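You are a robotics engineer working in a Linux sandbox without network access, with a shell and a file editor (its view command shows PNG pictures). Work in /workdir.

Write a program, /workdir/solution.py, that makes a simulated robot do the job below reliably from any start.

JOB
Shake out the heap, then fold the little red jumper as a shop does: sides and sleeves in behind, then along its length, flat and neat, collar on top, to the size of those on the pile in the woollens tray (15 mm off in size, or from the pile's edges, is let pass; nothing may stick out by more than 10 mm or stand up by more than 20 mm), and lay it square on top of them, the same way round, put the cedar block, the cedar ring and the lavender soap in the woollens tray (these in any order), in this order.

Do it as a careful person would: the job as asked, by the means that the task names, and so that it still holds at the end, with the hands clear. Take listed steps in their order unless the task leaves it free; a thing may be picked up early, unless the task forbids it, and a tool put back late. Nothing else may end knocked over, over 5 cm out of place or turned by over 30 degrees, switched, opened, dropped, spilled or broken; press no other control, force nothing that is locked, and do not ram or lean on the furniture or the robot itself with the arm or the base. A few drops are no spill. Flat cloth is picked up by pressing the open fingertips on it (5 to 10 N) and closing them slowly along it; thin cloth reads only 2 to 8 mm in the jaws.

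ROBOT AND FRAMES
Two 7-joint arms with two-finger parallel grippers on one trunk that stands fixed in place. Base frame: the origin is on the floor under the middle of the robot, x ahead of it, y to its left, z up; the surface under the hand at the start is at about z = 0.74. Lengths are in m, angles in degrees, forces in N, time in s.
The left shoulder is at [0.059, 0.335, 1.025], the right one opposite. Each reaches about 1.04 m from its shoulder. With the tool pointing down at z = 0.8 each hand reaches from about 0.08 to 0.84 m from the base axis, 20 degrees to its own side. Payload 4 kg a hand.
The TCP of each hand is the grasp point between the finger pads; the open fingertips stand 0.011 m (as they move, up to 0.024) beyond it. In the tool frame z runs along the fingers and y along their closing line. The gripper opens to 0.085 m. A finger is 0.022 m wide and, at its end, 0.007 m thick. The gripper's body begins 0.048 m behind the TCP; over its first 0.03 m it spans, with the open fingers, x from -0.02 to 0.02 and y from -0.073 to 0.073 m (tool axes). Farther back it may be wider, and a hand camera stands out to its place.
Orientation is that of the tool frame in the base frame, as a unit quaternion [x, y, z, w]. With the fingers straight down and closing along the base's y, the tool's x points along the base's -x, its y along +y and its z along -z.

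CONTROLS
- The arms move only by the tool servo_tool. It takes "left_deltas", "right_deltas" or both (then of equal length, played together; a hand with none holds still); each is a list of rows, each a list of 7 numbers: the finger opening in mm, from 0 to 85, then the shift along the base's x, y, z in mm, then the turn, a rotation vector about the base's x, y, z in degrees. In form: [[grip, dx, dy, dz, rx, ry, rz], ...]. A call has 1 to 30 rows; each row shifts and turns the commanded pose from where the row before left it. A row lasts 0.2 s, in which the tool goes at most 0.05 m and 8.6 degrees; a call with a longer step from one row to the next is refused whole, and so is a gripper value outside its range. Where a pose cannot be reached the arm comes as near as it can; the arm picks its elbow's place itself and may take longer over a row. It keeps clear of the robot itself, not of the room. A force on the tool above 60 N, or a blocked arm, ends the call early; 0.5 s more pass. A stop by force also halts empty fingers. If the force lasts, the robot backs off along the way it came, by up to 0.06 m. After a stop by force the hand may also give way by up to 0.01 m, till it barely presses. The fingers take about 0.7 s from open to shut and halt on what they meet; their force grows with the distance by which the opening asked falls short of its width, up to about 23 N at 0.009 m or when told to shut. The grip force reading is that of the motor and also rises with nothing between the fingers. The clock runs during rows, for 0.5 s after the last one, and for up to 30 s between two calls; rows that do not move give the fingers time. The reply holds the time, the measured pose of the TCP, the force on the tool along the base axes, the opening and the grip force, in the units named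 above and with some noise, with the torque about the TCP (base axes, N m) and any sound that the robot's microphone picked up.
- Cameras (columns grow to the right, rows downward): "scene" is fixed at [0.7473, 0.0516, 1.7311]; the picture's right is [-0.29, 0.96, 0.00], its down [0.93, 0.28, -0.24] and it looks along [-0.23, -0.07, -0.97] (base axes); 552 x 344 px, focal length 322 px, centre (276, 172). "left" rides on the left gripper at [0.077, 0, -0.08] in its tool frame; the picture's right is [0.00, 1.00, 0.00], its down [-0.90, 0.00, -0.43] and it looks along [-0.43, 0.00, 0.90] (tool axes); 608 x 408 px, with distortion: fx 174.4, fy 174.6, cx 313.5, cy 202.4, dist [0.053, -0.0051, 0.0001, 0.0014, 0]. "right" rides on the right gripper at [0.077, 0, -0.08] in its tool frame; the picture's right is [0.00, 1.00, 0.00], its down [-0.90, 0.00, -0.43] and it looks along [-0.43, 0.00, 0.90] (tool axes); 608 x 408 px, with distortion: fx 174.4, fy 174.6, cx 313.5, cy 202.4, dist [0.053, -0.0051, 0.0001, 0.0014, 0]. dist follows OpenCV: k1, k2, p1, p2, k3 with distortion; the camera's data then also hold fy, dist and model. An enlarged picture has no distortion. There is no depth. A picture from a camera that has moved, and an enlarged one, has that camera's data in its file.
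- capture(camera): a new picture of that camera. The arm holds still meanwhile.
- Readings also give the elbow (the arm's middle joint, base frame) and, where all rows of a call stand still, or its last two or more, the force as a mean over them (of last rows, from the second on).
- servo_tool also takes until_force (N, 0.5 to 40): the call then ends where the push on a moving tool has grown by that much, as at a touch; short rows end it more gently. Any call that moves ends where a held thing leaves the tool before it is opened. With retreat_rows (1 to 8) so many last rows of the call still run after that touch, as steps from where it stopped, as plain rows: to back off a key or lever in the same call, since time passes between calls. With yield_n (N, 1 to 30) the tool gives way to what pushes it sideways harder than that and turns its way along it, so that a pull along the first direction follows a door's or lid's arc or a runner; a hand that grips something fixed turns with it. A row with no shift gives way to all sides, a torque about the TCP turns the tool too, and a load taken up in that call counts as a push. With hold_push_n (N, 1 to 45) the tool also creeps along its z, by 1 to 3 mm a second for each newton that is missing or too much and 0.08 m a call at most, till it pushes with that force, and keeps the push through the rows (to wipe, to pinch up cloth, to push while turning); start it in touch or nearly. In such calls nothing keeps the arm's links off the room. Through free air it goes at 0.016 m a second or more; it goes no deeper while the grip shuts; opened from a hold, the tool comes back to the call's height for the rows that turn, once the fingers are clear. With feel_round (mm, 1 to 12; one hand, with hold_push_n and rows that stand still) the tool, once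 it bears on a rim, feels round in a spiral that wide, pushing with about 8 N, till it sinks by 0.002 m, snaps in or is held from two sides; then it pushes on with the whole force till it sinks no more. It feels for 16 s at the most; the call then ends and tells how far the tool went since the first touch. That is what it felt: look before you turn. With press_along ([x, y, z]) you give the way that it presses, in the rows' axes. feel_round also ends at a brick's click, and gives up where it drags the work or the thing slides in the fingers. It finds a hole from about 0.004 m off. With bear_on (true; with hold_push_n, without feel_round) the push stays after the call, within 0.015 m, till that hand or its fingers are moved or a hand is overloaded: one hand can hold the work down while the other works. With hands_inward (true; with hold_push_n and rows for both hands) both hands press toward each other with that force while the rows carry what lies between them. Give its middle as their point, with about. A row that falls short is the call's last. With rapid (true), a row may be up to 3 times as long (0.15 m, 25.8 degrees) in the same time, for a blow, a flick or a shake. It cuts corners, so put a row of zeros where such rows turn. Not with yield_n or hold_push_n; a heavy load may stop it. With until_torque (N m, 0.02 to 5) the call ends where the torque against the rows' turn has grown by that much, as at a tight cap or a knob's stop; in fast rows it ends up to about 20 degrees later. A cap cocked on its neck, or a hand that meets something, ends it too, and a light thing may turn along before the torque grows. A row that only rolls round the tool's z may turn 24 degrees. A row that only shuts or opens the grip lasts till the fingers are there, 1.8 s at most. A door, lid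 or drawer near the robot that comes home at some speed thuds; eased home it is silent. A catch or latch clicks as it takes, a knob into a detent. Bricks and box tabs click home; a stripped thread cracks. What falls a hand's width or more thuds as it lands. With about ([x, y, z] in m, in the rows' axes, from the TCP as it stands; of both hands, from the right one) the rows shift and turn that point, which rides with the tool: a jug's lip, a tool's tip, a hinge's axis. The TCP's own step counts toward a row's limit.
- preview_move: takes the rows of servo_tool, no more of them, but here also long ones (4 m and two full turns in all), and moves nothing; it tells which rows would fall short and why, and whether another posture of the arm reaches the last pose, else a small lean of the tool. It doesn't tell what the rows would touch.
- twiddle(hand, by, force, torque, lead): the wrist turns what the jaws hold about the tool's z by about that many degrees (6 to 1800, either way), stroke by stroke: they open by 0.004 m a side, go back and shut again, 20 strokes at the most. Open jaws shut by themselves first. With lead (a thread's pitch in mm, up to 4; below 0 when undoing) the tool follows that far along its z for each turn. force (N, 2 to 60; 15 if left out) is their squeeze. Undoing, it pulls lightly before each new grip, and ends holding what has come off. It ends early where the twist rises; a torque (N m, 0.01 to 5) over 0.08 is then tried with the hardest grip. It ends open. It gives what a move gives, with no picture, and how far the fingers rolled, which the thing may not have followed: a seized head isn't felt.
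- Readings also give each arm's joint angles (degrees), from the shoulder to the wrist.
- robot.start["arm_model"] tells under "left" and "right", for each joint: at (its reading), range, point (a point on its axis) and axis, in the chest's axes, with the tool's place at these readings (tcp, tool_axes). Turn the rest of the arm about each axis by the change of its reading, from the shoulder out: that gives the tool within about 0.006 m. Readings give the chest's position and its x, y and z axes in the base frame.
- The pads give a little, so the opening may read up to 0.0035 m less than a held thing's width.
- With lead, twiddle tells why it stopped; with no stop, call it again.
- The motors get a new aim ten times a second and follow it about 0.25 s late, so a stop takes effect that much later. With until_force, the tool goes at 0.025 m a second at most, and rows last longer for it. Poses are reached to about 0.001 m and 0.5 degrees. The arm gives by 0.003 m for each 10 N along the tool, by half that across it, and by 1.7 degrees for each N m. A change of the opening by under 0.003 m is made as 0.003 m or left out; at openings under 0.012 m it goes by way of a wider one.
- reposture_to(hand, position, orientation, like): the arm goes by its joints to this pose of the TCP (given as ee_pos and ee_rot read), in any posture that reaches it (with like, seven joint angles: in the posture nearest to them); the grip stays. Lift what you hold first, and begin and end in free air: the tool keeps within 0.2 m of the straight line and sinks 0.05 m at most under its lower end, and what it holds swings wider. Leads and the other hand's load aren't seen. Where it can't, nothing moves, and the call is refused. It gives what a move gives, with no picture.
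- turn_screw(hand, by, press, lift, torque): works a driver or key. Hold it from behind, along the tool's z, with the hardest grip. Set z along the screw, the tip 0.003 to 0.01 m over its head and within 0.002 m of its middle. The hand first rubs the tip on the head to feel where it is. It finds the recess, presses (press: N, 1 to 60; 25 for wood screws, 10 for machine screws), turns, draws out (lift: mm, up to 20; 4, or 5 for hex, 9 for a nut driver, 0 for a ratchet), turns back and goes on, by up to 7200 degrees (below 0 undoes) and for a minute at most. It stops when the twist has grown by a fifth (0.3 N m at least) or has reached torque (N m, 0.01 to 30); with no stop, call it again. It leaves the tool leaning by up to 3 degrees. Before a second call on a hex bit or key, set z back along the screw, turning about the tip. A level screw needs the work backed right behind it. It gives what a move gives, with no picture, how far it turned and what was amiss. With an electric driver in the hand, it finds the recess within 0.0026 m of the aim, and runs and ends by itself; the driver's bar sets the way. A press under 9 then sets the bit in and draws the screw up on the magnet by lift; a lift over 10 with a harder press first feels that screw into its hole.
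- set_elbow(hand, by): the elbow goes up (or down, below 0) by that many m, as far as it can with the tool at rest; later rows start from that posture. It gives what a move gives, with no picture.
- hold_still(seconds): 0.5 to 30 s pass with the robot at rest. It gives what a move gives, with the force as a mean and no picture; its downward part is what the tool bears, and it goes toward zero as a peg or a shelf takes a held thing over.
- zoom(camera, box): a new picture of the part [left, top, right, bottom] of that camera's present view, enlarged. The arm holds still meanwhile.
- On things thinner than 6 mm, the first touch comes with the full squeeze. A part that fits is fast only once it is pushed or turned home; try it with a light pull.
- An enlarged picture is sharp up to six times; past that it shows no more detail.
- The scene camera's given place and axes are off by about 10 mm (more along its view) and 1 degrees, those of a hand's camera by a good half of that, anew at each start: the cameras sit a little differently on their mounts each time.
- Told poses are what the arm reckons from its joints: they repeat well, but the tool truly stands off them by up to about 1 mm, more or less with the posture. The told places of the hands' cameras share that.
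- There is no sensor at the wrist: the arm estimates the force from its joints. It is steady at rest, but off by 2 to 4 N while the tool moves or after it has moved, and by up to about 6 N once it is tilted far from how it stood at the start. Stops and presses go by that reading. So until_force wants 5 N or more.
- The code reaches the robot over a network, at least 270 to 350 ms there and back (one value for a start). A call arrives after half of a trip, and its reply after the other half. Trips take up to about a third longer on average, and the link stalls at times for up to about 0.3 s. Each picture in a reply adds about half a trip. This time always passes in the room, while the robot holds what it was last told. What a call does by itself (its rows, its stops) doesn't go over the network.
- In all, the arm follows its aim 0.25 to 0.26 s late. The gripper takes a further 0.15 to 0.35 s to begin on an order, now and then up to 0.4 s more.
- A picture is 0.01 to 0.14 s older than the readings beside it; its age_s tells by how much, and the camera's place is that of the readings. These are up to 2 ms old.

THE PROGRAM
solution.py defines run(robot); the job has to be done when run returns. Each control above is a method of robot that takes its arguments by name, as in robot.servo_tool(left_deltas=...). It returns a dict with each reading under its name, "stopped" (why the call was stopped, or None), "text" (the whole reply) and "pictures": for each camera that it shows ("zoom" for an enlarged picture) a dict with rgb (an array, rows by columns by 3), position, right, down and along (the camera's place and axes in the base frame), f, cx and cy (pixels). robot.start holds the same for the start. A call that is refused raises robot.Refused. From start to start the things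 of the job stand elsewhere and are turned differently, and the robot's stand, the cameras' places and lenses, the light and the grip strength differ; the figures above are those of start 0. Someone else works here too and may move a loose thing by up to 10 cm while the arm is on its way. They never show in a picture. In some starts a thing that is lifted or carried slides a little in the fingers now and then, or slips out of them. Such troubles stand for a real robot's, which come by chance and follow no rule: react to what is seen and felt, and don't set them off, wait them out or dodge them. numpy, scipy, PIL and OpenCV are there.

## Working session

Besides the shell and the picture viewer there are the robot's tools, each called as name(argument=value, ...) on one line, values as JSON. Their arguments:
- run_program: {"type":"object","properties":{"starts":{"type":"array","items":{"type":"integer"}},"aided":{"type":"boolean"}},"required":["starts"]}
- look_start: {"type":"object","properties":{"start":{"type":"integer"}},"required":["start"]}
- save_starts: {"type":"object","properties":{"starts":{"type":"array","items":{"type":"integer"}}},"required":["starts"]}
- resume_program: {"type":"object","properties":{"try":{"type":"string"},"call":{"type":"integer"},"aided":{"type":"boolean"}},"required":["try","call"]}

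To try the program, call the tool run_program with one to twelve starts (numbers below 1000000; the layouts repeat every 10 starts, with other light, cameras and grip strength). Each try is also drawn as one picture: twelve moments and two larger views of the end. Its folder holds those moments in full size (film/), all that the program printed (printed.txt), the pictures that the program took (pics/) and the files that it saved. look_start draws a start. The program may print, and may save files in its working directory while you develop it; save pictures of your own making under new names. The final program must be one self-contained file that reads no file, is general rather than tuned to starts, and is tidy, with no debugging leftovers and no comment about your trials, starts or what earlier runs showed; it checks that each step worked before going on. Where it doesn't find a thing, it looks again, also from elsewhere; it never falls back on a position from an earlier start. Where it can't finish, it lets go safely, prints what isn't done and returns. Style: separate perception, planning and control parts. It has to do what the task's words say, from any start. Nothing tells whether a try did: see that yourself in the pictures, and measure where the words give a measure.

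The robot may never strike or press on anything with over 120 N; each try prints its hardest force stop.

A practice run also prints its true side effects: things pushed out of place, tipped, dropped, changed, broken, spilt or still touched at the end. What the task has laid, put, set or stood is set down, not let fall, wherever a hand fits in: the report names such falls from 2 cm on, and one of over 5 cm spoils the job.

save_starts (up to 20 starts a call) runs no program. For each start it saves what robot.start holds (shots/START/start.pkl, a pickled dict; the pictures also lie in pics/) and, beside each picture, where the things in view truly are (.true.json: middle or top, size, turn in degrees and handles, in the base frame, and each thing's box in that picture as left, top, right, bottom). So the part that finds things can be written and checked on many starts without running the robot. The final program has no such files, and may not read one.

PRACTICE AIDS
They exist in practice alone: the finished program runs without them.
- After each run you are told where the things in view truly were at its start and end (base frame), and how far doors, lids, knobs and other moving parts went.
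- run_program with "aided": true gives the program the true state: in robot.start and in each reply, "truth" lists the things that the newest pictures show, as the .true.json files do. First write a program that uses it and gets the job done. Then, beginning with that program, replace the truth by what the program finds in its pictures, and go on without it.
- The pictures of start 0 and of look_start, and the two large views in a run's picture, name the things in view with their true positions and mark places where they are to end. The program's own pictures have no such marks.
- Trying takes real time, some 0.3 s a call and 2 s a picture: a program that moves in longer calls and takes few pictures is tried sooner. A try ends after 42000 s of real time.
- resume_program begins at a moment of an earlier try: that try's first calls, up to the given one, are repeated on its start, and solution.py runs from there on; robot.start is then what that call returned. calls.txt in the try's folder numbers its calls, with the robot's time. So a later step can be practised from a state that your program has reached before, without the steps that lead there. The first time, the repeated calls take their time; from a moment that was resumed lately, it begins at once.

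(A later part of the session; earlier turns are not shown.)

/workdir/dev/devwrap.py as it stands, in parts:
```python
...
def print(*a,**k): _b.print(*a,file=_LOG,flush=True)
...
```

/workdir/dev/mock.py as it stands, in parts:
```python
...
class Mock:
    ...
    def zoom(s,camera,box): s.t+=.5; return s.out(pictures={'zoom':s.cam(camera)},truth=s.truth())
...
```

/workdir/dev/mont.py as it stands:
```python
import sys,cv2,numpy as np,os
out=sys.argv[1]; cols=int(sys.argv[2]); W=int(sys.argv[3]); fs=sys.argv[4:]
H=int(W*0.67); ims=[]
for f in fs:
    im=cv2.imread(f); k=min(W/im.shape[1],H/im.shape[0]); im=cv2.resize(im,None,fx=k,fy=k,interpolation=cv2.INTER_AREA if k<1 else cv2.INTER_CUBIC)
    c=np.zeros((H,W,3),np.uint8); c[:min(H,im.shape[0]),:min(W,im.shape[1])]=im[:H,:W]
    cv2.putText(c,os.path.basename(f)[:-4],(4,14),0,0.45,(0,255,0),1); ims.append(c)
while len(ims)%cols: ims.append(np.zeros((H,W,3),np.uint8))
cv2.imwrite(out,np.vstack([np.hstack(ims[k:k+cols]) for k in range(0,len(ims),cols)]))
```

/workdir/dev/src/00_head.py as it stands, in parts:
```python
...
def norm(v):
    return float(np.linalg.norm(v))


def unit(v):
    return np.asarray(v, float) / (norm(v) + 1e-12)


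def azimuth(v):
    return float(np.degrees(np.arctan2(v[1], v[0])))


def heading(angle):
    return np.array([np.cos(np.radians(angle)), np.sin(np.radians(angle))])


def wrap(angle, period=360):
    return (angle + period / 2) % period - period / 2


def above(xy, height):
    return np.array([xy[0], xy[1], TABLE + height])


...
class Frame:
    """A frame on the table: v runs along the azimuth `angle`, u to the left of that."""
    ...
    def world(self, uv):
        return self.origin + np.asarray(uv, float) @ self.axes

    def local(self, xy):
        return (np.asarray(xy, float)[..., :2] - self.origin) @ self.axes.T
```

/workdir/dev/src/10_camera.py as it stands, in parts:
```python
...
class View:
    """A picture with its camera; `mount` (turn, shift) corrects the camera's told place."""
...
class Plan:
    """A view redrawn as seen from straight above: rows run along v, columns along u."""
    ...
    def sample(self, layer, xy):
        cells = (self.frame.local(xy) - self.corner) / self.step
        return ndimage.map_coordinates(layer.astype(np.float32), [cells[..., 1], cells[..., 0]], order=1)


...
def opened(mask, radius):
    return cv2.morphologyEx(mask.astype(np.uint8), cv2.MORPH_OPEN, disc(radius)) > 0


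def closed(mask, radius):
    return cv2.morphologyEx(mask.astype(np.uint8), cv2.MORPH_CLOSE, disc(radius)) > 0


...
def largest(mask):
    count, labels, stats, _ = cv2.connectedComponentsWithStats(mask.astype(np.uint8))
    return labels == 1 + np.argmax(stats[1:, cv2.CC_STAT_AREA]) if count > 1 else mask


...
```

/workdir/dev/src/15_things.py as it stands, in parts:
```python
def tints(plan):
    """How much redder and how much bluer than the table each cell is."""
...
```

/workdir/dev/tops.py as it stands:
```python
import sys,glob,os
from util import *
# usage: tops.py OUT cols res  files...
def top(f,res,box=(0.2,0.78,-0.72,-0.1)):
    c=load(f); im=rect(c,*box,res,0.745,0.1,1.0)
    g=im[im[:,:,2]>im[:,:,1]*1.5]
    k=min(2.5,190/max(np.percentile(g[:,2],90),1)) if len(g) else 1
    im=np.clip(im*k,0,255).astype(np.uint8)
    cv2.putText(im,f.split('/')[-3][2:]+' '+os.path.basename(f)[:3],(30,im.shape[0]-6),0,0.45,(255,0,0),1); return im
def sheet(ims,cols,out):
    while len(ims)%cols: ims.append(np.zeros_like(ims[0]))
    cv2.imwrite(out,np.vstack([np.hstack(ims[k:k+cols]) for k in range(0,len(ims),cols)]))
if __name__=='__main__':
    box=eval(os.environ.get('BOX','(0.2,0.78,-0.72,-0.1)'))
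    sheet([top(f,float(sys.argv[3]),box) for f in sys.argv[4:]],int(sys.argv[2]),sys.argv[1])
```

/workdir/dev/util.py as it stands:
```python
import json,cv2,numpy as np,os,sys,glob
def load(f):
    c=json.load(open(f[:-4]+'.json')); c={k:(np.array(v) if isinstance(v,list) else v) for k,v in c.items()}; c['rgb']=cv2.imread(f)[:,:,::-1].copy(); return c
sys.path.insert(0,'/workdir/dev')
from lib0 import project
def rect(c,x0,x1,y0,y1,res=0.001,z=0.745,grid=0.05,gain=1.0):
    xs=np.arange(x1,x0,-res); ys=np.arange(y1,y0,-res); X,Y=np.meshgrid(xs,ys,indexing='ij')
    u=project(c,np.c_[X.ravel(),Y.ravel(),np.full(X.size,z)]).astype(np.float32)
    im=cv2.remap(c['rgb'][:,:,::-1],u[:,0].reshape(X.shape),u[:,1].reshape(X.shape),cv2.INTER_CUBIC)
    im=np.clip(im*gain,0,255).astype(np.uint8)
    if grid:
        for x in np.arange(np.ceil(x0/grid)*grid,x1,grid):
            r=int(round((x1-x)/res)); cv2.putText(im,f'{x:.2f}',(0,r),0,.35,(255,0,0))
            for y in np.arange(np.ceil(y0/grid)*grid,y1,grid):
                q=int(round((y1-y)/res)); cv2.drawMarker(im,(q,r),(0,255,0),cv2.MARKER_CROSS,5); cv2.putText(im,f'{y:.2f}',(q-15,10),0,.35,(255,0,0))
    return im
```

View /tmp/a.png

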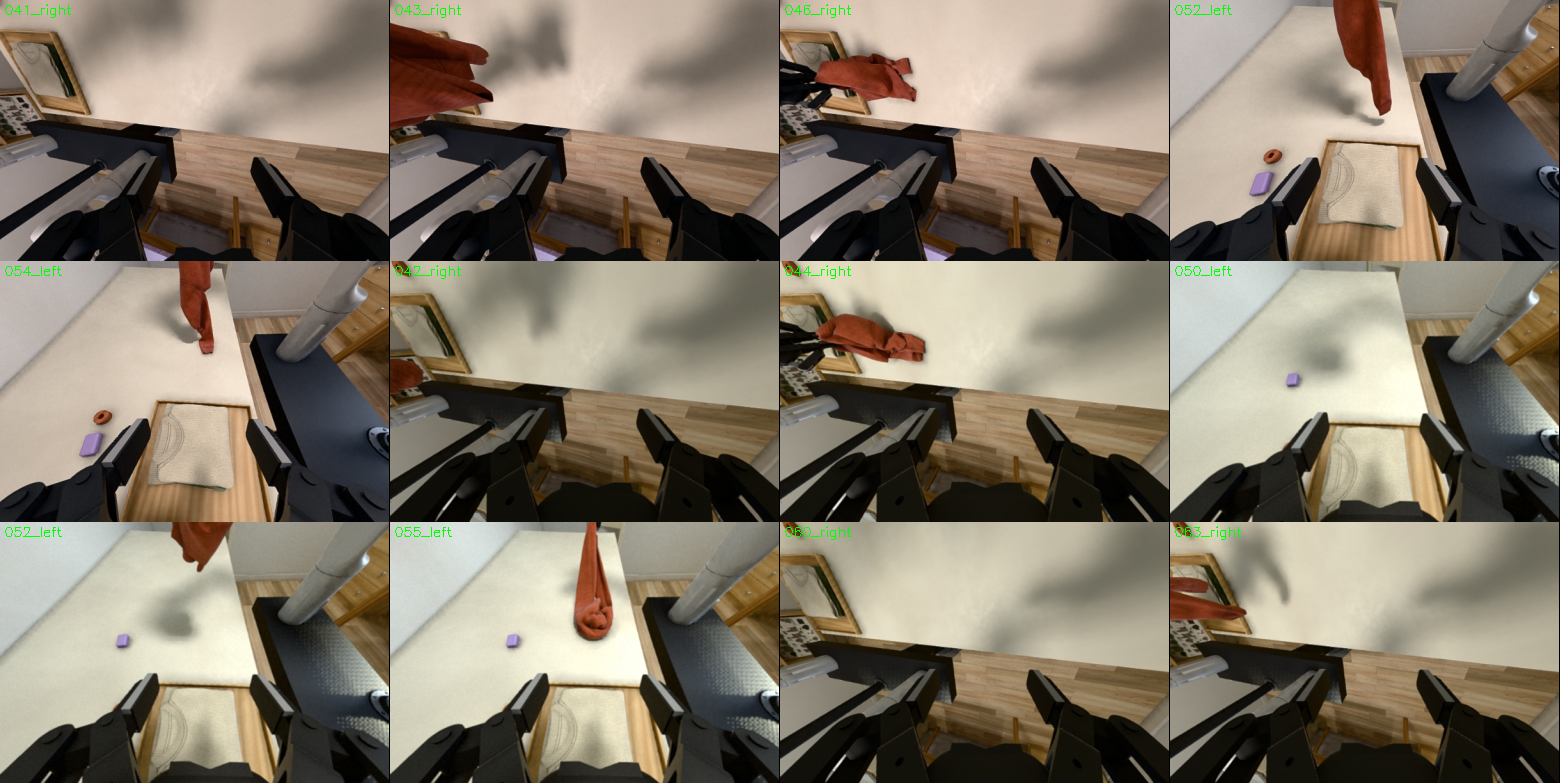

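```bash
cd /workdir/runs; sed -n '/^\[45\]/,/^\[60\]/p' 006_start2/log.txt | cut -c1-200 | grep -v "capture\|zoom"; grep -h "text:" 006_start*/log.txt | cut -c1-150 | sed 's/row [0-9]*/row N/g' | sort | uniq -c | sort -rn | head; python3 - <<'E'
import re,glob
for f in sorted(glob.glob('/workdir/runs/006_start*/log.txt')):
    L=open(f).read().split('\n'); t0=0; out=[]
    for i,l in enumerate(L):
        m=re.match(r'\[\d+\] \w+ n(\d+)r? (\d+)s t=([\d.]+)',l)
        if m:
            t=float(m[3])
            if i+1<len(L) and L[i+1].startswith('pinch'): out.append((re.search(r'\((\d+),',L[i+1])[1],round(t-t0,1)))
            t0=t
    print(f[14:26],' '.join(f'{a}:{b}' for a,b in out))
E
cat ../dev/kin.py; cat ../dev/src/10_camera.py ../dev/src/15_things.py ../dev/src/17_tray.py
```

```text
[45] servo n16r 238s t=115.5 L[0.548,-0.147,0.798] w7.2 F[0.4,-1.8,0.9] q[34,60,-17,59,9,55,44] R[0.549,-0.843,0.793] w4.0 F[-2.7,3.9,1.2] q[-54,70,-14,34,5,75,137]
[46] servo n8 73s t=118.8 L[0.551,-0.143,0.868] w50.4 F[0.1,0.7,2.0] q[33,55,-18,55,8,62,45] R[0.545,-0.845,0.87] w50.4 F[-2.7,2.1,-1.1] q[-54,65,-15,32,5,80,137]
[47] servo n5r 6s t=122.5 L[0.44,0.12,1.0] w85.3 F[3.5,-0.3,0.6] q[4,11,-18,108,-12,46,46] R[0.38,-0.496,1.13] w85.3 F[-0.7,0.7,0.0] q[-38,-6,0,100,-13,70,40]
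[48] repos n0 6s t=125.1 L[0.44,0.12,1.0] w85.3 F[0.2,0.3,-0.8] q[-22,16,-53,107,3,46,31]
[49] repos n0 4s t=127.2 R[0.38,-0.496,1.13] w85.3 F[-1.8,1.5,0.0] q[-58,-6,-18,99,-15,71,43]
hem (Frame(origin=array([ 0.383, -0.456]), angle=-14.300277449185586), 0.23683855260493386)
[52] servo n8r 8s t=131.8 L[0.429,-0.355,0.793] w54.5 F[-0.2,-0.6,-0.3] q[45,75,-43,36,28,61,40] R[0.376,-0.562,0.793] w54.5 F[0.3,2.5,0.6] q[-59,39,-22,111,8,37,110]
[53] servo n9 101s t=136.2 L[0.431,-0.355,0.768] w4.8 F[-0.5,-1.1,7.4] q[44,76,-42,38,28,57,40] R[0.378,-0.564,0.767] w4.0 F[1.2,0.8,10.3] q[-58,42,-21,112,9,33,109]
pinch {'left': (54, 4.8, np.float64(7.4)), 'right': (54, 4.0, np.float64(10.3))}
[54] servo n28r 237s t=143.7 L[0.267,-0.283,0.775] w4.8 F[0.7,0.7,2.1] q[75,54,-12,83,56,40,-31] R[0.266,-0.497,0.776] w4.0 F[-1.7,1.0,-0.3] q[-101,45,-41,143,0,3,161]
[55] servo n7 87s t=147.3 L[0.266,-0.284,0.824] w30.0 F[2.1,2.2,1.3] q[73,50,-15,82,53,45,-26] R[0.265,-0.497,0.826] w30.0 F[-0.3,1.1,-1.2] q[-110,37,-52,141,2,15,154]
[56] servo n5r 12s t=153.1 L[0.44,0.119,0.999] w85.3 F[0.9,-1.1,0.6] q[-17,14,-44,108,-2,45,36] R[0.41,-0.39,1.131] w85.3 F[-2.3,0.0,-1.9] q[-174,9,-159,102,-2,67,15]
[57] repos n0 4s t=154.5 L[0.44,0.12,0.999] w85.3 F[1.4,-1.1,1.7] q[-23,16,-53,108,3,45,31]
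[58] repos n0 16s t=161.6 R[0.41,-0.391,1.13] w85.3 F[-2.3,2.2,-0.3] q[-176,8,-161,101,-3,68,17]
     15      text: stops so far: 1, the hardest at 82 N
      6      text: stopped in row N (right hand): the held thing left the tool; the commanded pose is now the measured one
      5      text: stopped in row N (left hand): the held thing left the tool; the commanded pose is now the measured one
      4      text: stopped in row N (right hand): the force on the tool changed by as much as was asked; the commanded pose now lies on the row's line, as fa
      2      text: stops so far: 1, the hardest at 82 N | stopped in row N (right hand): the held thing left the tool; the commanded pose is now the measured 
      1      text: stops so far: 1, the hardest at 82 N | stopped in row N (right hand): the force on the tool passed its limit at 82 N (the readings are from
      1      text: left hand out of reach, approached as far as the arm can: row N (row N: the arm would meet the other arm; short by 0.02 m and 5.0 degrees) 
006_start0/l 70:3.1 70:2.1 44:7.9 44:8.4 36:7.8 66:3.9 30:8.1 36:7.9 66:3.7 30:8.4 40:3.8 54:1.9 68:1.5
006_start1/l 70:3.5 70:2.2
006_start10/ 70:3.3 70:3.9
006_start11/ 70:4.6 70:3.8 54:8.8 54:8.9 66:3.1 36:7.9 22:3.3 36:3.7 66:3.6 30:4.1 40:4.3 54:4.1 68:1.5
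006_start2/l 70:2.4 70:3.2 54:4.4 54:8.6
006_start3/l 70:3.7 70:3.9
006_start4/l 70:3.4 70:3.8
006_start5/l 70:3.7 70:8.2 54:8.2 54:4.5 36:3.7 66:7.6 30:7.9 66:3.4 36:4.1
006_start6/l 70:3.5 70:3.3 44:7.9 44:8.1 36:3.7 66:7.6 30:3.5 36:12.0 66:8.0 30:12.5 40:1.4 54:1.4 68:1.5
006_start7/l 70:3.6 70:3.3 32:8.7 32:8.3 66:3.3 36:8.3 30:3.8 36:3.8 66:3.2 30:4.1 40:8.2 44:8.5
006_start8/l 70:3.4 70:3.7 54:8.8 54:8.4 36:3.5 66:3.1 44:7.7 36:8.0 66:3.5 30:3.2 40:7.9 84:3.9 80:3.3
006_start9/l 70:3.4 70:3.1 44:8.3 44:8.0 36:7.7 66:3.2 44:3.9 66:3.4 36:7.8 30:4.0 40:8.4 72:4.2
import numpy as np, pickle
from scipy.spatial.transform import Rotation as Rot
class Kin:
    def __init__(s,m,chest=(0,0,1.0248)):
        s.at=np.radians(m['at']); s.rng=np.radians(m['range']); s.p=np.array(m['point'])+chest; s.a=np.array(m['axis']); s.a/=np.linalg.norm(s.a,axis=1)[:,None]
        s.tcp=np.array(m['tcp'])+chest; s.R=np.array(m['tool_axes']).T
    def fk(s,q):
        R=np.eye(3); t=np.zeros(3); P=[];A=[]
        Rs=Rot.from_rotvec(s.a*(q-s.at)[:,None]).as_matrix()
        for i in range(7):
            P.append(R@s.p[i]+t); A.append(R@s.a[i])
            t=t+R@(s.p[i]-Rs[i]@s.p[i]); R=R@Rs[i]
        return R@s.tcp+t,R@s.R,np.array(P),np.array(A)
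    def ik(s,p,r,q=None,it=100):
        q=s.at.copy() if q is None else q.copy(); Rm=r.as_matrix()
        for _ in range(it):
            x,R,P,A=s.fk(q); e=np.r_[p-x,0.3*Rot.from_matrix(Rm@R.T).as_rotvec()]
            if np.linalg.norm(e)<3e-4: break
            J=np.vstack([np.cross(A,x-P).T,0.3*A.T])
            dq=J.T@np.linalg.solve(J@J.T+1e-3*np.eye(6),e); dq*=min(1,0.3/np.abs(dq).max())
            q=np.clip(q+dq,s.rng[:,0],s.rng[:,1])
        return q,np.linalg.norm(e)
S=pickle.load(open('/workdir/shots/0/start.pkl','rb'))
K={h:Kin(S['arm_model'][h]) for h in ('left','right')}
if __name__=='__main__':
    from lib0 import tool
    k=K['left']; print(np.linalg.norm(np.diff(k.p,axis=0),axis=1), np.linalg.norm(k.p[5]-k.p[3]),np.linalg.norm(k.p[3]-k.p[1]))
    sh=k.p[1]
    print('min tilt for left at z=.745');
    ys=np.arange(-0.1,-0.66,-0.05); print('     ',' '.join(f'{y:5.2f}' for y in ys))
    for x in np.arange(0.3,0.8,0.05):
        row=[]
        for y in ys:
            az=np.degrees(np.arctan2(y-sh[1],x-sh[0])); ok=-1
            for t in range(0,85,5):
                w=np.array([x,y,0.745])-tool(0,t,az).apply([0,0,0.3095])
                if np.linalg.norm(w-sh)<0.725: ok=t;break
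            row.append(ok)
        print(f'{x:.2f} ',' '.join(f'{v:5d}' for v in row))

# -------------------------------------------------------------- perception

class View:
    """A picture with its camera; `mount` (turn, shift) corrects the camera's told place."""

    def __init__(self, picture, mount=np.zeros(6)):
        self.picture = picture
        self.rgb = picture["rgb"]
        told = np.array([picture["right"], picture["down"], picture["along"]]).T
        self.axes = told @ Rotation.from_rotvec(mount[:3]).as_matrix()
        self.position = picture["position"] + told @ mount[3:]
        self.focal = np.array([picture["f"], picture.get("fy", picture["f"])])
        self.centre = np.array([picture["cx"], picture["cy"]]) - 0.5
        self.dist = np.array(picture.get("dist", np.zeros(5)), float)

    def project(self, points):
        p = (np.atleast_2d(points) - self.position) @ self.axes
        x, y = (p[:, :2] / np.maximum(p[:, 2:], 1e-3)).T
        k1, k2, p1, p2, k3 = self.dist
        r2 = np.minimum(x * x + y * y, 6.0)
        gain = 1 + r2 * (k1 + r2 * (k2 + r2 * k3))
        bent = np.c_[x * gain + 2 * p1 * x * y + p2 * (r2 + 2 * x * x),
                     y * gain + 2 * p2 * x * y + p1 * (r2 + 2 * y * y)]
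        return bent * self.focal + self.centre

    def rays(self, pixels):
        flat = ((np.asarray(pixels, float) - self.centre) / self.focal).reshape(-1, 1, 2)
        xy = cv2.undistortPoints(flat, np.eye(3), self.dist).reshape(-1, 2)
        return np.c_[xy, np.ones(len(xy))] @ self.axes.T

    def on_plane(self, pixels, height):
        rays = self.rays(pixels)
        along = (TABLE + height - self.position[2]) / np.minimum(rays[:, 2:], -1e-3)
        return (self.position + rays * along)[:, :2]

    def box(self, points):
        """The part of the picture that holds these points."""
        pixels = self.project(points)
        size = np.array(self.rgb.shape[1::-1])
        low = np.clip(pixels.min(0), 0, size - 20)
        high = np.clip(pixels.max(0), low + 20, size)
        return [int(v) for v in (*low, *high)]


class Plan:
    """A view redrawn as seen from straight above: rows run along v, columns along u."""

    def __init__(self, view, frame, u_range, v_range, height, step=0.001):
        self.view, self.frame, self.step, self.height = view, frame, step, height
        self.corner = np.array([u_range[0], v_range[0]])
        grid = np.stack(np.meshgrid(np.arange(*u_range, step), np.arange(*v_range, step)), -1)
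        xy = frame.world(grid.reshape(-1, 2))
        pixels = view.project(np.c_[xy, np.full(len(xy), TABLE + height)])
        pixels = pixels.reshape(grid.shape).astype(np.float32)
        self.uv = grid
        self.rgb = cv2.remap(view.rgb.astype(np.float32), pixels, None, cv2.INTER_LINEAR)
        self.seen = np.all((pixels >= 0) & (pixels <= np.array(view.rgb.shape[1::-1]) - 1), axis=-1)

    def world(self, cells):
        """Table points of cells given as (column, row)."""
        return self.frame.world(self.corner + np.asarray(cells, float) * self.step)

    def points(self, mask):
        return self.frame.world(self.uv[mask])

    def sample(self, layer, xy):
        cells = (self.frame.local(xy) - self.corner) / self.step
        return ndimage.map_coordinates(layer.astype(np.float32), [cells[..., 1], cells[..., 0]], order=1)


BASE = Frame(np.zeros(2), 0.0)


def disc(radius):
    return cv2.getStructuringElement(cv2.MORPH_ELLIPSE, (2 * int(radius) + 1,) * 2)


def opened(mask, radius):
    return cv2.morphologyEx(mask.astype(np.uint8), cv2.MORPH_OPEN, disc(radius)) > 0


def closed(mask, radius):
    return cv2.morphologyEx(mask.astype(np.uint8), cv2.MORPH_CLOSE, disc(radius)) > 0


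def grown(mask, radius):
    return cv2.dilate(mask.astype(np.uint8), disc(radius)) > 0


def largest(mask):
    count, labels, stats, _ = cv2.connectedComponentsWithStats(mask.astype(np.uint8))
    return labels == 1 + np.argmax(stats[1:, cv2.CC_STAT_AREA]) if count > 1 else mask


def red_mask(rgb):
    """The red jumper: a strictly red core, with the blurred rim that lies round it."""
    r, g, b = cv2.split(cv2.GaussianBlur(rgb.astype(np.float32), (0, 0), 0.8))
    core = largest(opened(closed((g < 0.56 * r) & (b < 0.5 * r) & (r > 22), 2), 1))
    return core | (grown(core, 2) & (g < 0.66 * r) & (r > 22))



def tints(plan):
    """How much redder and how much bluer than the table each cell is."""
    logs = np.log(cv2.GaussianBlur(plan.rgb, (0, 0), 1.0) + 4)
    red, blue = logs[..., 0] - logs[..., 1], logs[..., 2] - logs[..., 1]
    pale = plan.seen & (np.abs(red) < 0.17) & (logs[..., 1] > np.log(45))
    if not pale.any():
        return red, blue
    return red - np.median(red[pale]), blue - np.median(blue[pale])


@dataclass
class Thing:
    """A small thing: its middle on the table and the azimuth of its long side."""
    name: str
    xy: np.ndarray
    angle: float
    pixel: np.ndarray
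    view: View


THING_SIZE = {"cedar block": (0.045, 0.028, 0.020), "cedar ring": (0.037, 0.037, 0.017),
              "lavender soap": (0.050, 0.032, 0.020)}
THING_MIDDLE = 0.0095
ROUNDING = 0.003     # what the rounded edges take off the outline


def silhouette(plan, name, xy, angle, floor):
    """The cells that a small thing would cover if it lay there."""
    length, width, height = np.array(THING_SIZE[name]) - ROUNDING
    if name == "cedar ring":
        outline = length / 2 * heading(np.arange(0, 360, 15)).T
    else:
        outline = np.array([[1, 1], [1, -1], [-1, -1], [-1, 1]]) * [width / 2, length / 2]
    eye, level = plan.view.position[:2], plan.view.position[2] - TABLE
    points = np.vstack([eye + (Frame(xy, angle).world(outline) - eye) * (level - plan.height) / (level - z)
                        for z in (floor + ROUNDING / 2, floor + ROUNDING / 2 + height)])
    cells = np.round(16 * (plan.frame.local(points) - plan.corner) / plan.step).astype(np.int32)
    return cv2.fillConvexPoly(np.zeros(plan.seen.shape, np.uint8), cv2.convexHull(cells), 1, shift=4) > 0


def find_things(view, x_range=(0.5, 0.92), y_range=(-0.45, 0.3), floor=0.0):
    """The small things that this view shows whole."""
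    plan = Plan(view, BASE, y_range, x_range, floor + THING_MIDDLE)
    red, blue = tints(plan)
    lit = plan.seen & (plan.rgb.max(-1) > 26)
    things = []
    for names, mask in ((["lavender soap"], blue > 0.2), (["cedar block", "cedar ring"], red > 0.33)):
        count, labels, stats, _ = cv2.connectedComponentsWithStats(opened(lit & mask, 2).astype(np.uint8))
        for label in range(1, count):
            left, top, columns, rows, area = stats[label]
            if not 500 < area < 3800:
                continue
            u, v = plan.corner + np.array([left + columns / 2, top + rows / 2]) * plan.step
            patch = Plan(view, BASE, (u - 0.05, u + 0.05), (v - 0.05, v + 0.05), plan.height)
            solid = ndimage.binary_fill_holes(plan.sample(labels == label, BASE.world(patch.uv)) > 0.5)
            if not patch.seen[grown(solid, 3)].all():
                continue
            xy = patch.points(solid).mean(0)
            fits = []
            for name in names:
                for angle in [0] if name == "cedar ring" else range(0, 180, 3):
                    shape = silhouette(patch, name, xy, angle, floor)
                    fits.append(((shape & solid).sum() / (shape | solid).sum(), name, angle))
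            fit, name, angle = max(fits)
            if fit > 0.78:
                things.append(Thing(name, xy, angle, view.project(above(xy, plan.height))[0], view))
    return things


def calibrate(sightings):
    """How each hand camera sits on its mount, from (hand, thing) sightings out of several poses."""
    places, groups = [], []
    for _, thing in sightings:
        near = [i for i, place in enumerate(places) if norm(place - thing.xy) < 0.033]
        groups.append(near[0] if near else len(places))
        if not near:
            places.append(thing.xy)
    spread = np.tile([0.009] * 3 + [0.004] * 3, 2)

    def misfit(x):
        mounts = dict(zip(HANDS, x[:12].reshape(2, 6)))
        misses = [View(thing.view.picture, mounts[hand]).on_plane([thing.pixel], THING_MIDDLE)[0]
                  - x[12:].reshape(-1, 2)[group] for (hand, thing), group in zip(sightings, groups)]
        return np.r_[np.ravel(misses) / 0.0007, 0.5 * x[:12] / spread]

    fit = least_squares(misfit, np.r_[np.zeros(12), np.ravel(places)], loss="soft_l1", x_scale=0.005)
    fit = least_squares(misfit, fit.x, loss="cauchy", f_scale=1.5, x_scale=0.005)
    return dict(zip(HANDS, fit.x[:12].reshape(2, 6)))


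@dataclass
class Box:
    """A rectangle on the table; its size is given along u and along v of its frame."""
    frame: Frame
    size: np.ndarray

    def corners(self, margin=0.0):
        return self.frame.world(np.array([[1, 1], [1, -1], [-1, -1], [-1, 1]]) * (self.size / 2 + margin))


def fit_box(plan, mask, near=0.0):
    """The rectangle that the mask's sides follow, its v axis within 45 degrees of `near`."""
    outline = max(cv2.findContours(mask.astype(np.uint8), cv2.RETR_EXTERNAL, cv2.CHAIN_APPROX_NONE)[0], key=len)
    points = plan.world(outline[:, 0])
    angle = near + wrap(-cv2.minAreaRect(outline)[2] - near + plan.frame.angle, 90)
    uv = Frame(np.zeros(2), angle).local(points)

    def gaps(x):
        return (np.abs(Frame(x[:2], x[2]).local(points)) - x[3:] / 2).max(1) / 0.001

    fit = least_squares(gaps, [*plan.points(mask).mean(0), angle, *np.ptp(uv, axis=0)],
                        loss="soft_l1", x_scale=[0.01, 0.01, 5, 0.01, 0.01]).x
    return Box(Frame(fit[:2], fit[2]), fit[3:] + plan.step)


TRAY_RIM, TRAY_FLOOR, TRAY_WALL = 0.022, 0.005, 0.006
PILE_TOP, PILE_EDGE = 0.056, 0.04


def wood_mask(plan):
    red, blue = tints(plan)
    return plan.seen & (red > 0.1) & (red < 0.5) & (blue < -0.25)


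def find_tray(view):
    """The tray's rim, or None."""
    plan = Plan(view, BASE, (-0.2, 0.245), (0.245, 0.66), TRAY_RIM)
    wood = largest(opened(closed(wood_mask(plan), 3), 1))
    if wood.sum() * plan.step ** 2 < 0.012:
        return None
    hull = cv2.convexHull(np.argwhere(wood)[:, ::-1].astype(np.int32))
    tray = fit_box(plan, cv2.fillConvexPoly(np.zeros(wood.shape, np.uint8), hull, 1) > 0)
    return tray if np.all((tray.size > 0.24) & (tray.size < 0.32)) else None


def find_pile(view, tray):
    """The top jumper of the pile, or None."""
    plan = Plan(view, tray.frame, (-0.2, 0.2), (-0.2, 0.2), PILE_EDGE)
    rim = view.on_plane(view.project([above(xy, TRAY_RIM) for xy in tray.corners(-0.003)]), PILE_EDGE)
    cells = np.round((plan.frame.local(rim) - plan.corner) / plan.step).astype(np.int32)
    inside = cv2.fillConvexPoly(np.zeros(plan.seen.shape, np.uint8), cells, 1) > 0
    red, _ = tints(plan)
    green = plan.rgb[..., 1]
    middle = np.linalg.norm(plan.uv, axis=-1) < 0.04
    knit = inside & (red < 0.6 * np.median(red[middle]) + 0.4 * np.percentile(red[inside], 75))
    knit &= green > 0.45 * np.median(green[middle])
    knit = largest(opened(ndimage.binary_fill_holes(closed(opened(knit, 2), 4)), 8))
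    if not knit.any():
        return None
    pile = fit_box(plan, knit)
    return pile if np.all((pile.size > 0.15) & (pile.size < 0.22)) else None
```

```bash
cd /workdir/dev; ls ../runs/006_start10/film; python3 mont.py /tmp/a.png 3 520 $(ls ../runs/006_start10/film/* | tail -8 | head -7) $(ls ../runs/006_start10/pics/*.png | tail -4 | sed -n '1p;4p'); sed -n 1,12p ../runs/006_start7/log.txt | cut -c1-200
```

```text
00_0s.png
01_18s.png
02_23s.png
03_35s.png
04_49s.png
05_56s.png
06_75s.png
07_82s.png
08_98s.png
09_110s.png
10_118s.png
11_128s.png
variant 7
[1] repos n0 13s t=6.7 R[0.44,-0.33,1.08] w85.2 F[0.5,1.5,-3.4] q[-48,21,-68,88,20,84,-21]
[2] repos n0 16s t=15.2 L[0.44,0.33,1.08] w85.2 F[0.2,-0.1,0.0] q[-25,12,-31,89,6,81,-6]
[3] servo n4r 5s t=17.6 L[0.58,0.081,1.121] w85.2 F[1.6,0.4,-0.3] q[14,34,-32,51,24,91,-38]
[4] capture left T [[0.377,-0.369,0.742],[0.375,-0.301,0.743],[0.463,-0.256,0.753],[0.527,-0.364,0.745]] [0.486, -0.276, 0.742] 0.2 0.81
[5] servo n5r 7s t=21.2 L[0.619,0.1,1.0] w85.2 F[-1.0,-0.8,0.4] q[-10,54,-68,58,38,83,48]
[6] capture left T [[0.377,-0.369,0.742],[0.375,-0.301,0.743],[0.463,-0.256,0.753],[0.527,-0.364,0.745]] [0.486, -0.276, 0.742] 0.2 0.81
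[7] servo n5r 6s t=24.7 L[0.619,0.05,0.93] w85.2 F[1.2,1.9,-0.6] q[37,39,12,74,-1,54,-28]
[8] capture left T [[0.377,-0.369,0.742],[0.375,-0.301,0.743],[0.463,-0.256,0.753],[0.527,-0.364,0.745]] [0.486, -0.276, 0.742] 0.2 0.81
[9] servo n5r 4s t=27.2 L[0.599,0.0,0.98] w85.2 F[0.9,1.6,-0.8] q[68,56,81,68,-55,80,-91]
[10] capture left T [[0.377,-0.369,0.742],[0.375,-0.301,0.743],[0.463,-0.256,0.753],[0.527,-0.364,0.745]] [0.486, -0.276, 0.742] 0.2 0.81
[11] servo n6r 6s t=30.5 L[0.399,0.38,1.1] w85.2 F[0.9,-0.4,-0.4] q[-1,4,8,93,-1,83,9]
```

View /tmp/a.png

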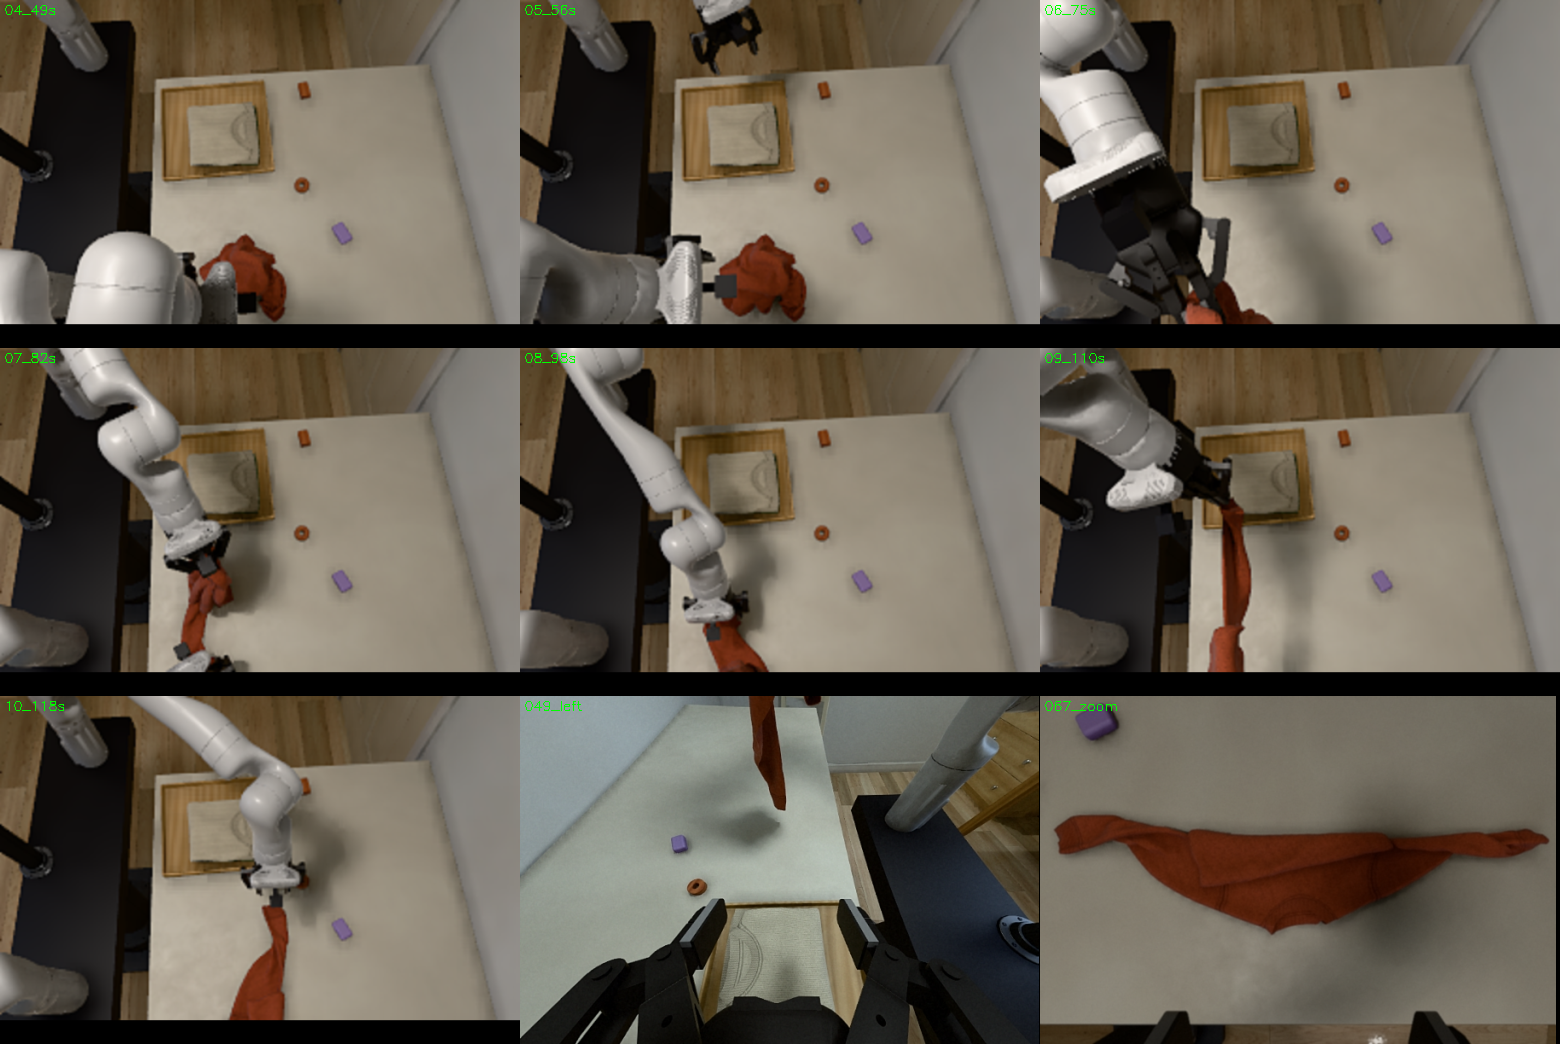

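```bash
cd /workdir/dev; cp -r src src_e5; cat t1.py; cat > src/20_cloth.py <<'E'


# The jumper lying flat, in a frame at the middle of its hem with v toward the collar.
HEM_WIDTH = 0.257
HALF_BODY = np.array([[0.1285, 0], [0.131, 0.035], [0.149, 0.12], [0.152, 0.206], [0.128, 0.316],
                      [0.061, 0.352], [0.047, 0.369], [0, 0.356]])
ARMPIT, NECK_BASE, COLLAR_TIP, COLLAR_TOP = HALF_BODY[[3, 5, 6, 7]]
FRONT_SEAM, BACK_SEAM = 0.056, 0.016     # how far the collar's seams dip below the base of the neck


class Cloth:
    """The jumper's outline as seen from above."""

    def __init__(self, view, u_range=(-1.15, 0.05), v_range=(0.15, 0.95), height=0.004, step=0.0015):
        self.view = view
        self.plan = Plan(view, BASE, u_range, v_range, height, step)
        red, _ = tints(self.plan)
        self.mask = largest(opened(closed(self.plan.seen & (red > 0.42) & (self.plan.rgb[..., 0] > 16), 2), 1))
        self.points = self.plan.points(self.mask)
        self.area = len(self.points) * step ** 2

    def covers(self, xy):
        return self.plan.sample(self.mask, xy) > 0.5

    def outline(self):
        lines = cv2.findContours(self.mask.astype(np.uint8), cv2.RETR_EXTERNAL, cv2.CHAIN_APPROX_NONE)[0]
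        return self.plan.world(max(lines, key=len)[:, 0])

    def edge(self, start, direction, reach):
        """How far from `start` the cloth ends toward an azimuth (`reach` if it doesn't)."""
        steps = np.arange(0, reach, 0.001)
        bare = ~self.covers(start + steps[:, None] * heading(direction))
        return steps[np.argmax(bare)] if bare.any() else reach

    def side(self, frame, side, places):
        """How far from the frame's v axis the cloth ends on one side, at each of these places along it."""
        return np.array([self.edge(frame.world([0, v]), frame.angle + 90 * side, 0.3) for v in places])

    def ends(self, frame, start, places):
        """Where along v the cloth ends behind and ahead of `start`, at each of these places across."""
        return np.array([[start + way * self.edge(frame.world([u, start]), frame.angle + 90 - 90 * way, 0.35)
                          for u in places] for way in (-1, 1)])

    def thickest(self):
        depth = cv2.distanceTransform(self.mask.astype(np.uint8), cv2.DIST_L2, 3)
        return self.plan.points(depth > 0.8 * depth.max()).mean(0)

    def corners(self, leg=0.022):
        """The outline's outward corners, each with the direction in which it points."""
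        line = self.outline()
        count = int(leg / self.plan.step)
        a, b = np.roll(line, count, 0) - line, np.roll(line, -count, 0) - line
        a, b = (side / (np.linalg.norm(side, axis=1, keepdims=True) + 1e-9) for side in (a, b))
        sharpness = np.sum(a * b, axis=1)
        peaks = (sharpness > -0.62) & (sharpness == ndimage.maximum_filter1d(sharpness, count, mode="wrap"))
        found = [(line[i], -unit(a[i] + b[i])) for i in np.flatnonzero(peaks)]
        return [(xy, out) for xy, out in found if not self.covers((xy + 0.008 * out)[None])[0]]


@dataclass
class End:
    """The end of a strand of cloth: where to pinch it, the azimuth it points to and its width there."""
    xy: np.ndarray
    angle: float
    width: float


def strand_end(points, direction):
    """The end that lies farthest in a direction."""
    tip = points[np.argmax(points @ direction)]
    points = points[np.linalg.norm(points - tip, axis=1) < 0.11]
    close = np.linalg.norm(points - tip, axis=1) < 0.065
    for _ in range(3):
        behind = (points[close] @ direction).max() - points @ direction
        end, stem = points[close & (behind < 0.035)], points[(behind > 0.04) & (behind < 0.075)]
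        if len(stem):
            direction = unit(direction + unit(end.mean(0) - stem.mean(0)))
    frame = Frame(end.mean(0), azimuth(direction))
    uv = frame.local(end)
    return End(frame.world([0, np.percentile(uv[:, 1], 95) - 0.018]), frame.angle, np.ptp(uv[:, 0]))


def strand_width(cloth, end, behind):
    """The width of the cloth a way behind one of its ends."""
    uv = Frame(end.xy, azimuth(end.xy - cloth.points.mean(0))).local(cloth.points)
    return np.sum(np.abs(uv[:, 1] + behind) < 0.01) * cloth.plan.step ** 2 / 0.02


def find_hem(cloth, collarward):
    """The frame of the jumper by its hem, and the hem's width; None if no hem shows."""
    best, corners = None, cloth.corners()
    for a, a_out in corners:
        for b, b_out in corners:
            width, frame = norm(a - b), Frame((a + b) / 2, azimuth(a - b) - 90)
            if not 0.2 < width < 0.285 or abs(wrap(frame.angle - collarward)) > 45:
                continue
            across = np.linspace(-0.42, 0.42, 25) * width
            inside = np.mean([cloth.covers(frame.world(np.c_[across, 0 * across + v])) for v in (0.02, 0.04, 0.08)])
            outside = np.mean(cloth.covers(frame.world(np.c_[across, 0 * across - 0.015])))
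            square = (a_out @ heading(frame.angle + 135) + b_out @ heading(frame.angle - 135)) / 2
            score = inside - outside + square - 8 * abs(width - HEM_WIDTH)
            if score > (best[0] if best else 1.25):
                best = score, frame, width
    return best and best[1:]


def fit_body(cloth, frame):
    """The frame set true by the body's sides, and how far the outline falls short of a flat body's."""
    places = np.linspace(0.03, 0.18, 16)
    for _ in range(2):
        left, right = (cloth.side(frame, side, places) for side in (1, -1))
        slope, shift = np.polyfit(places, (left - right) / 2, 1)
        frame = Frame(frame.world([shift, 0]), frame.angle + np.degrees(np.arctan(slope)))
    frame = Frame(frame.world([0, np.median(cloth.ends(frame, 0.1, np.linspace(-0.09, 0.09, 7))[0])]), frame.angle)
    narrow = np.abs(2 * np.interp(places, *HALF_BODY[:4, ::-1].T) - left - right).max()
    short = COLLAR_TOP[1] - cloth.ends(frame, 0.2, [-0.025, 0, 0.025])[1].min()
    return frame, max(narrow, short)


def seam_scores(view, frame):
    """How clearly the front's and the back's collar seam show."""
    plan = Plan(view, frame, (-0.09, 0.09), (0.24, 0.39), 0.005)
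    light = np.log(plan.rgb[..., 0] + 4)
    lines = np.clip(cv2.GaussianBlur(light, (0, 0), 4) - cv2.GaussianBlur(light, (0, 0), 1.3), -0.1, 0.1)
    turns = np.radians(np.linspace(-48, 48, 41))
    scores = []
    for dip in (FRONT_SEAM, BACK_SEAM):
        seam = np.c_[NECK_BASE[0] * np.sin(turns), NECK_BASE[1] - dip * np.cos(turns)]
        scores.append(max(np.percentile(plan.sample(lines, frame.world(seam + [u, v])), 30)
                          for u in np.arange(-0.016, 0.017, 0.002) for v in np.arange(-0.018, 0.01, 0.001)))
    return scores


def find_cuff(cloth, frame, side):
    """The far end of the sleeve on one side of the flat body, and how far from its armpit that lies."""
    uv = frame.local(cloth.points) * [side, 1]
    body = np.interp(uv[:, 1], *HALF_BODY[:7, ::-1].T)
    outside = uv[:, 0] > np.maximum(body + 0.008, 0.075)
    if outside.sum() < 100:
        return None, 0.0
    sleeve, armpit = cloth.points[outside], frame.world(ARMPIT * [side, 1])
    end = strand_end(sleeve, unit(sleeve[np.argmax(np.linalg.norm(sleeve - armpit, axis=1))] - armpit))
    return end, norm(end.xy - armpit)
E
cat > t6.py <<'E'
exec(open('t1.py').read())
import glob,time
from tops import top,sheet
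np.set_printoptions(precision=3,suppress=True)
ims=[]
for s in (0,2,5,6,7,8,9,11):
    f=sorted(glob.glob(f'../runs/006_start{s}/pics/*zoom.png'))[1]
    c=Cloth(View(load(f))); F,w=find_hem(c,0); G,flaw=fit_body(c,F)
    t=time.time(); sc=seam_scores(c.view,G); t=time.time()-t
    im=top(f,0.0016); px=lambda xy:(int((-0.1-xy[1])/.0016),int((.78-xy[0])/.0016))
    B=np.vstack([HALF_BODY,HALF_BODY[::-1]*[-1,1]]); cv2.polylines(im,[np.array([px(p) for p in G.world(B)])],True,(255,255,0))
    o=[]
    for sd in (1,-1):
        e,r=find_cuff(c,G,sd); o+= [round(r,3),round(e.width,3)]; cv2.arrowedLine(im,px(e.xy),px(e.xy+.03*heading(e.angle)),(255,0,0),1); cv2.circle(im,px(e.xy),3,(255,255,255))
    print(s,G,round(flaw,3),np.array(sc),round(t,2),np.array(o),round(c.area,3)); ims.append(im)
sheet(ims,4,'/tmp/a.png')
E
python3 t6.py
```

```text
import sys,glob,pickle,json,importlib.util,time
sys.path.insert(0,'/workdir/dev')
import numpy as np,cv2
from util import load
exec(''.join(open(f).read() for f in sorted(glob.glob('/workdir/dev/src/*.py'))))
np.set_printoptions(precision=1, suppress=True, linewidth=200)
def truth(s):
    T=json.load(open(glob.glob(f'/workdir/shots/{s}/pics/*scene.true.json')[0])); T=T['things'] if isinstance(T,dict) else T
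    out={}
    for f in glob.glob(f'/workdir/shots/{s}/pics/*.true.json'):
        T=json.load(open(f)); T=T['things'] if isinstance(T,dict) else T
        for t in T:
            if 'folded' not in t['name'] or t['centre'][2]>0.77: out[t['name']]=t
    return out
0 Frame(origin=array([ 0.249, -0.377]), angle=np.float64(0.0040096635449846235)) 0.011 [0.003 0.022] 0.06 [0.181 0.046 0.182 0.055] 0.118
2 Frame(origin=array([ 0.253, -0.398]), angle=np.float64(0.3663119312007657)) 0.011 [0.002 0.073] 0.05 [0.119 0.053 0.182 0.042] 0.112
5 Frame(origin=array([ 0.255, -0.396]), angle=np.float64(0.32860653580857435)) 0.015 [0.03  0.086] 0.06 [0.184 0.026 0.182 0.043] 0.109
6 Frame(origin=array([ 0.254, -0.38 ]), angle=np.float64(-2.7422369426810618)) 0.019 [0.027 0.081] 0.05 [0.179 0.048 0.17  0.05 ] 0.108
7 Frame(origin=array([ 0.256, -0.382]), angle=np.float64(-1.1538717028265333)) 0.028 [-0.     0.027] 0.06 [0.195 0.047 0.154 0.045] 0.105
8 Frame(origin=array([ 0.249, -0.404]), angle=np.float64(0.43195556744454844)) 0.02 [0.031 0.079] 0.05 [0.167 0.05  0.19  0.046] 0.109
9 Frame(origin=array([ 0.247, -0.385]), angle=np.float64(1.6793834722883119)) 0.01 [0.001 0.02 ] 0.05 [0.179 0.061 0.187 0.053] 0.117
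11 Frame(origin=array([ 0.265, -0.386]), angle=np.float64(0.8437669331623003)) 0.023 [0.002 0.054] 0.06 [0.106 0.011 0.141 0.051] 0.103
```

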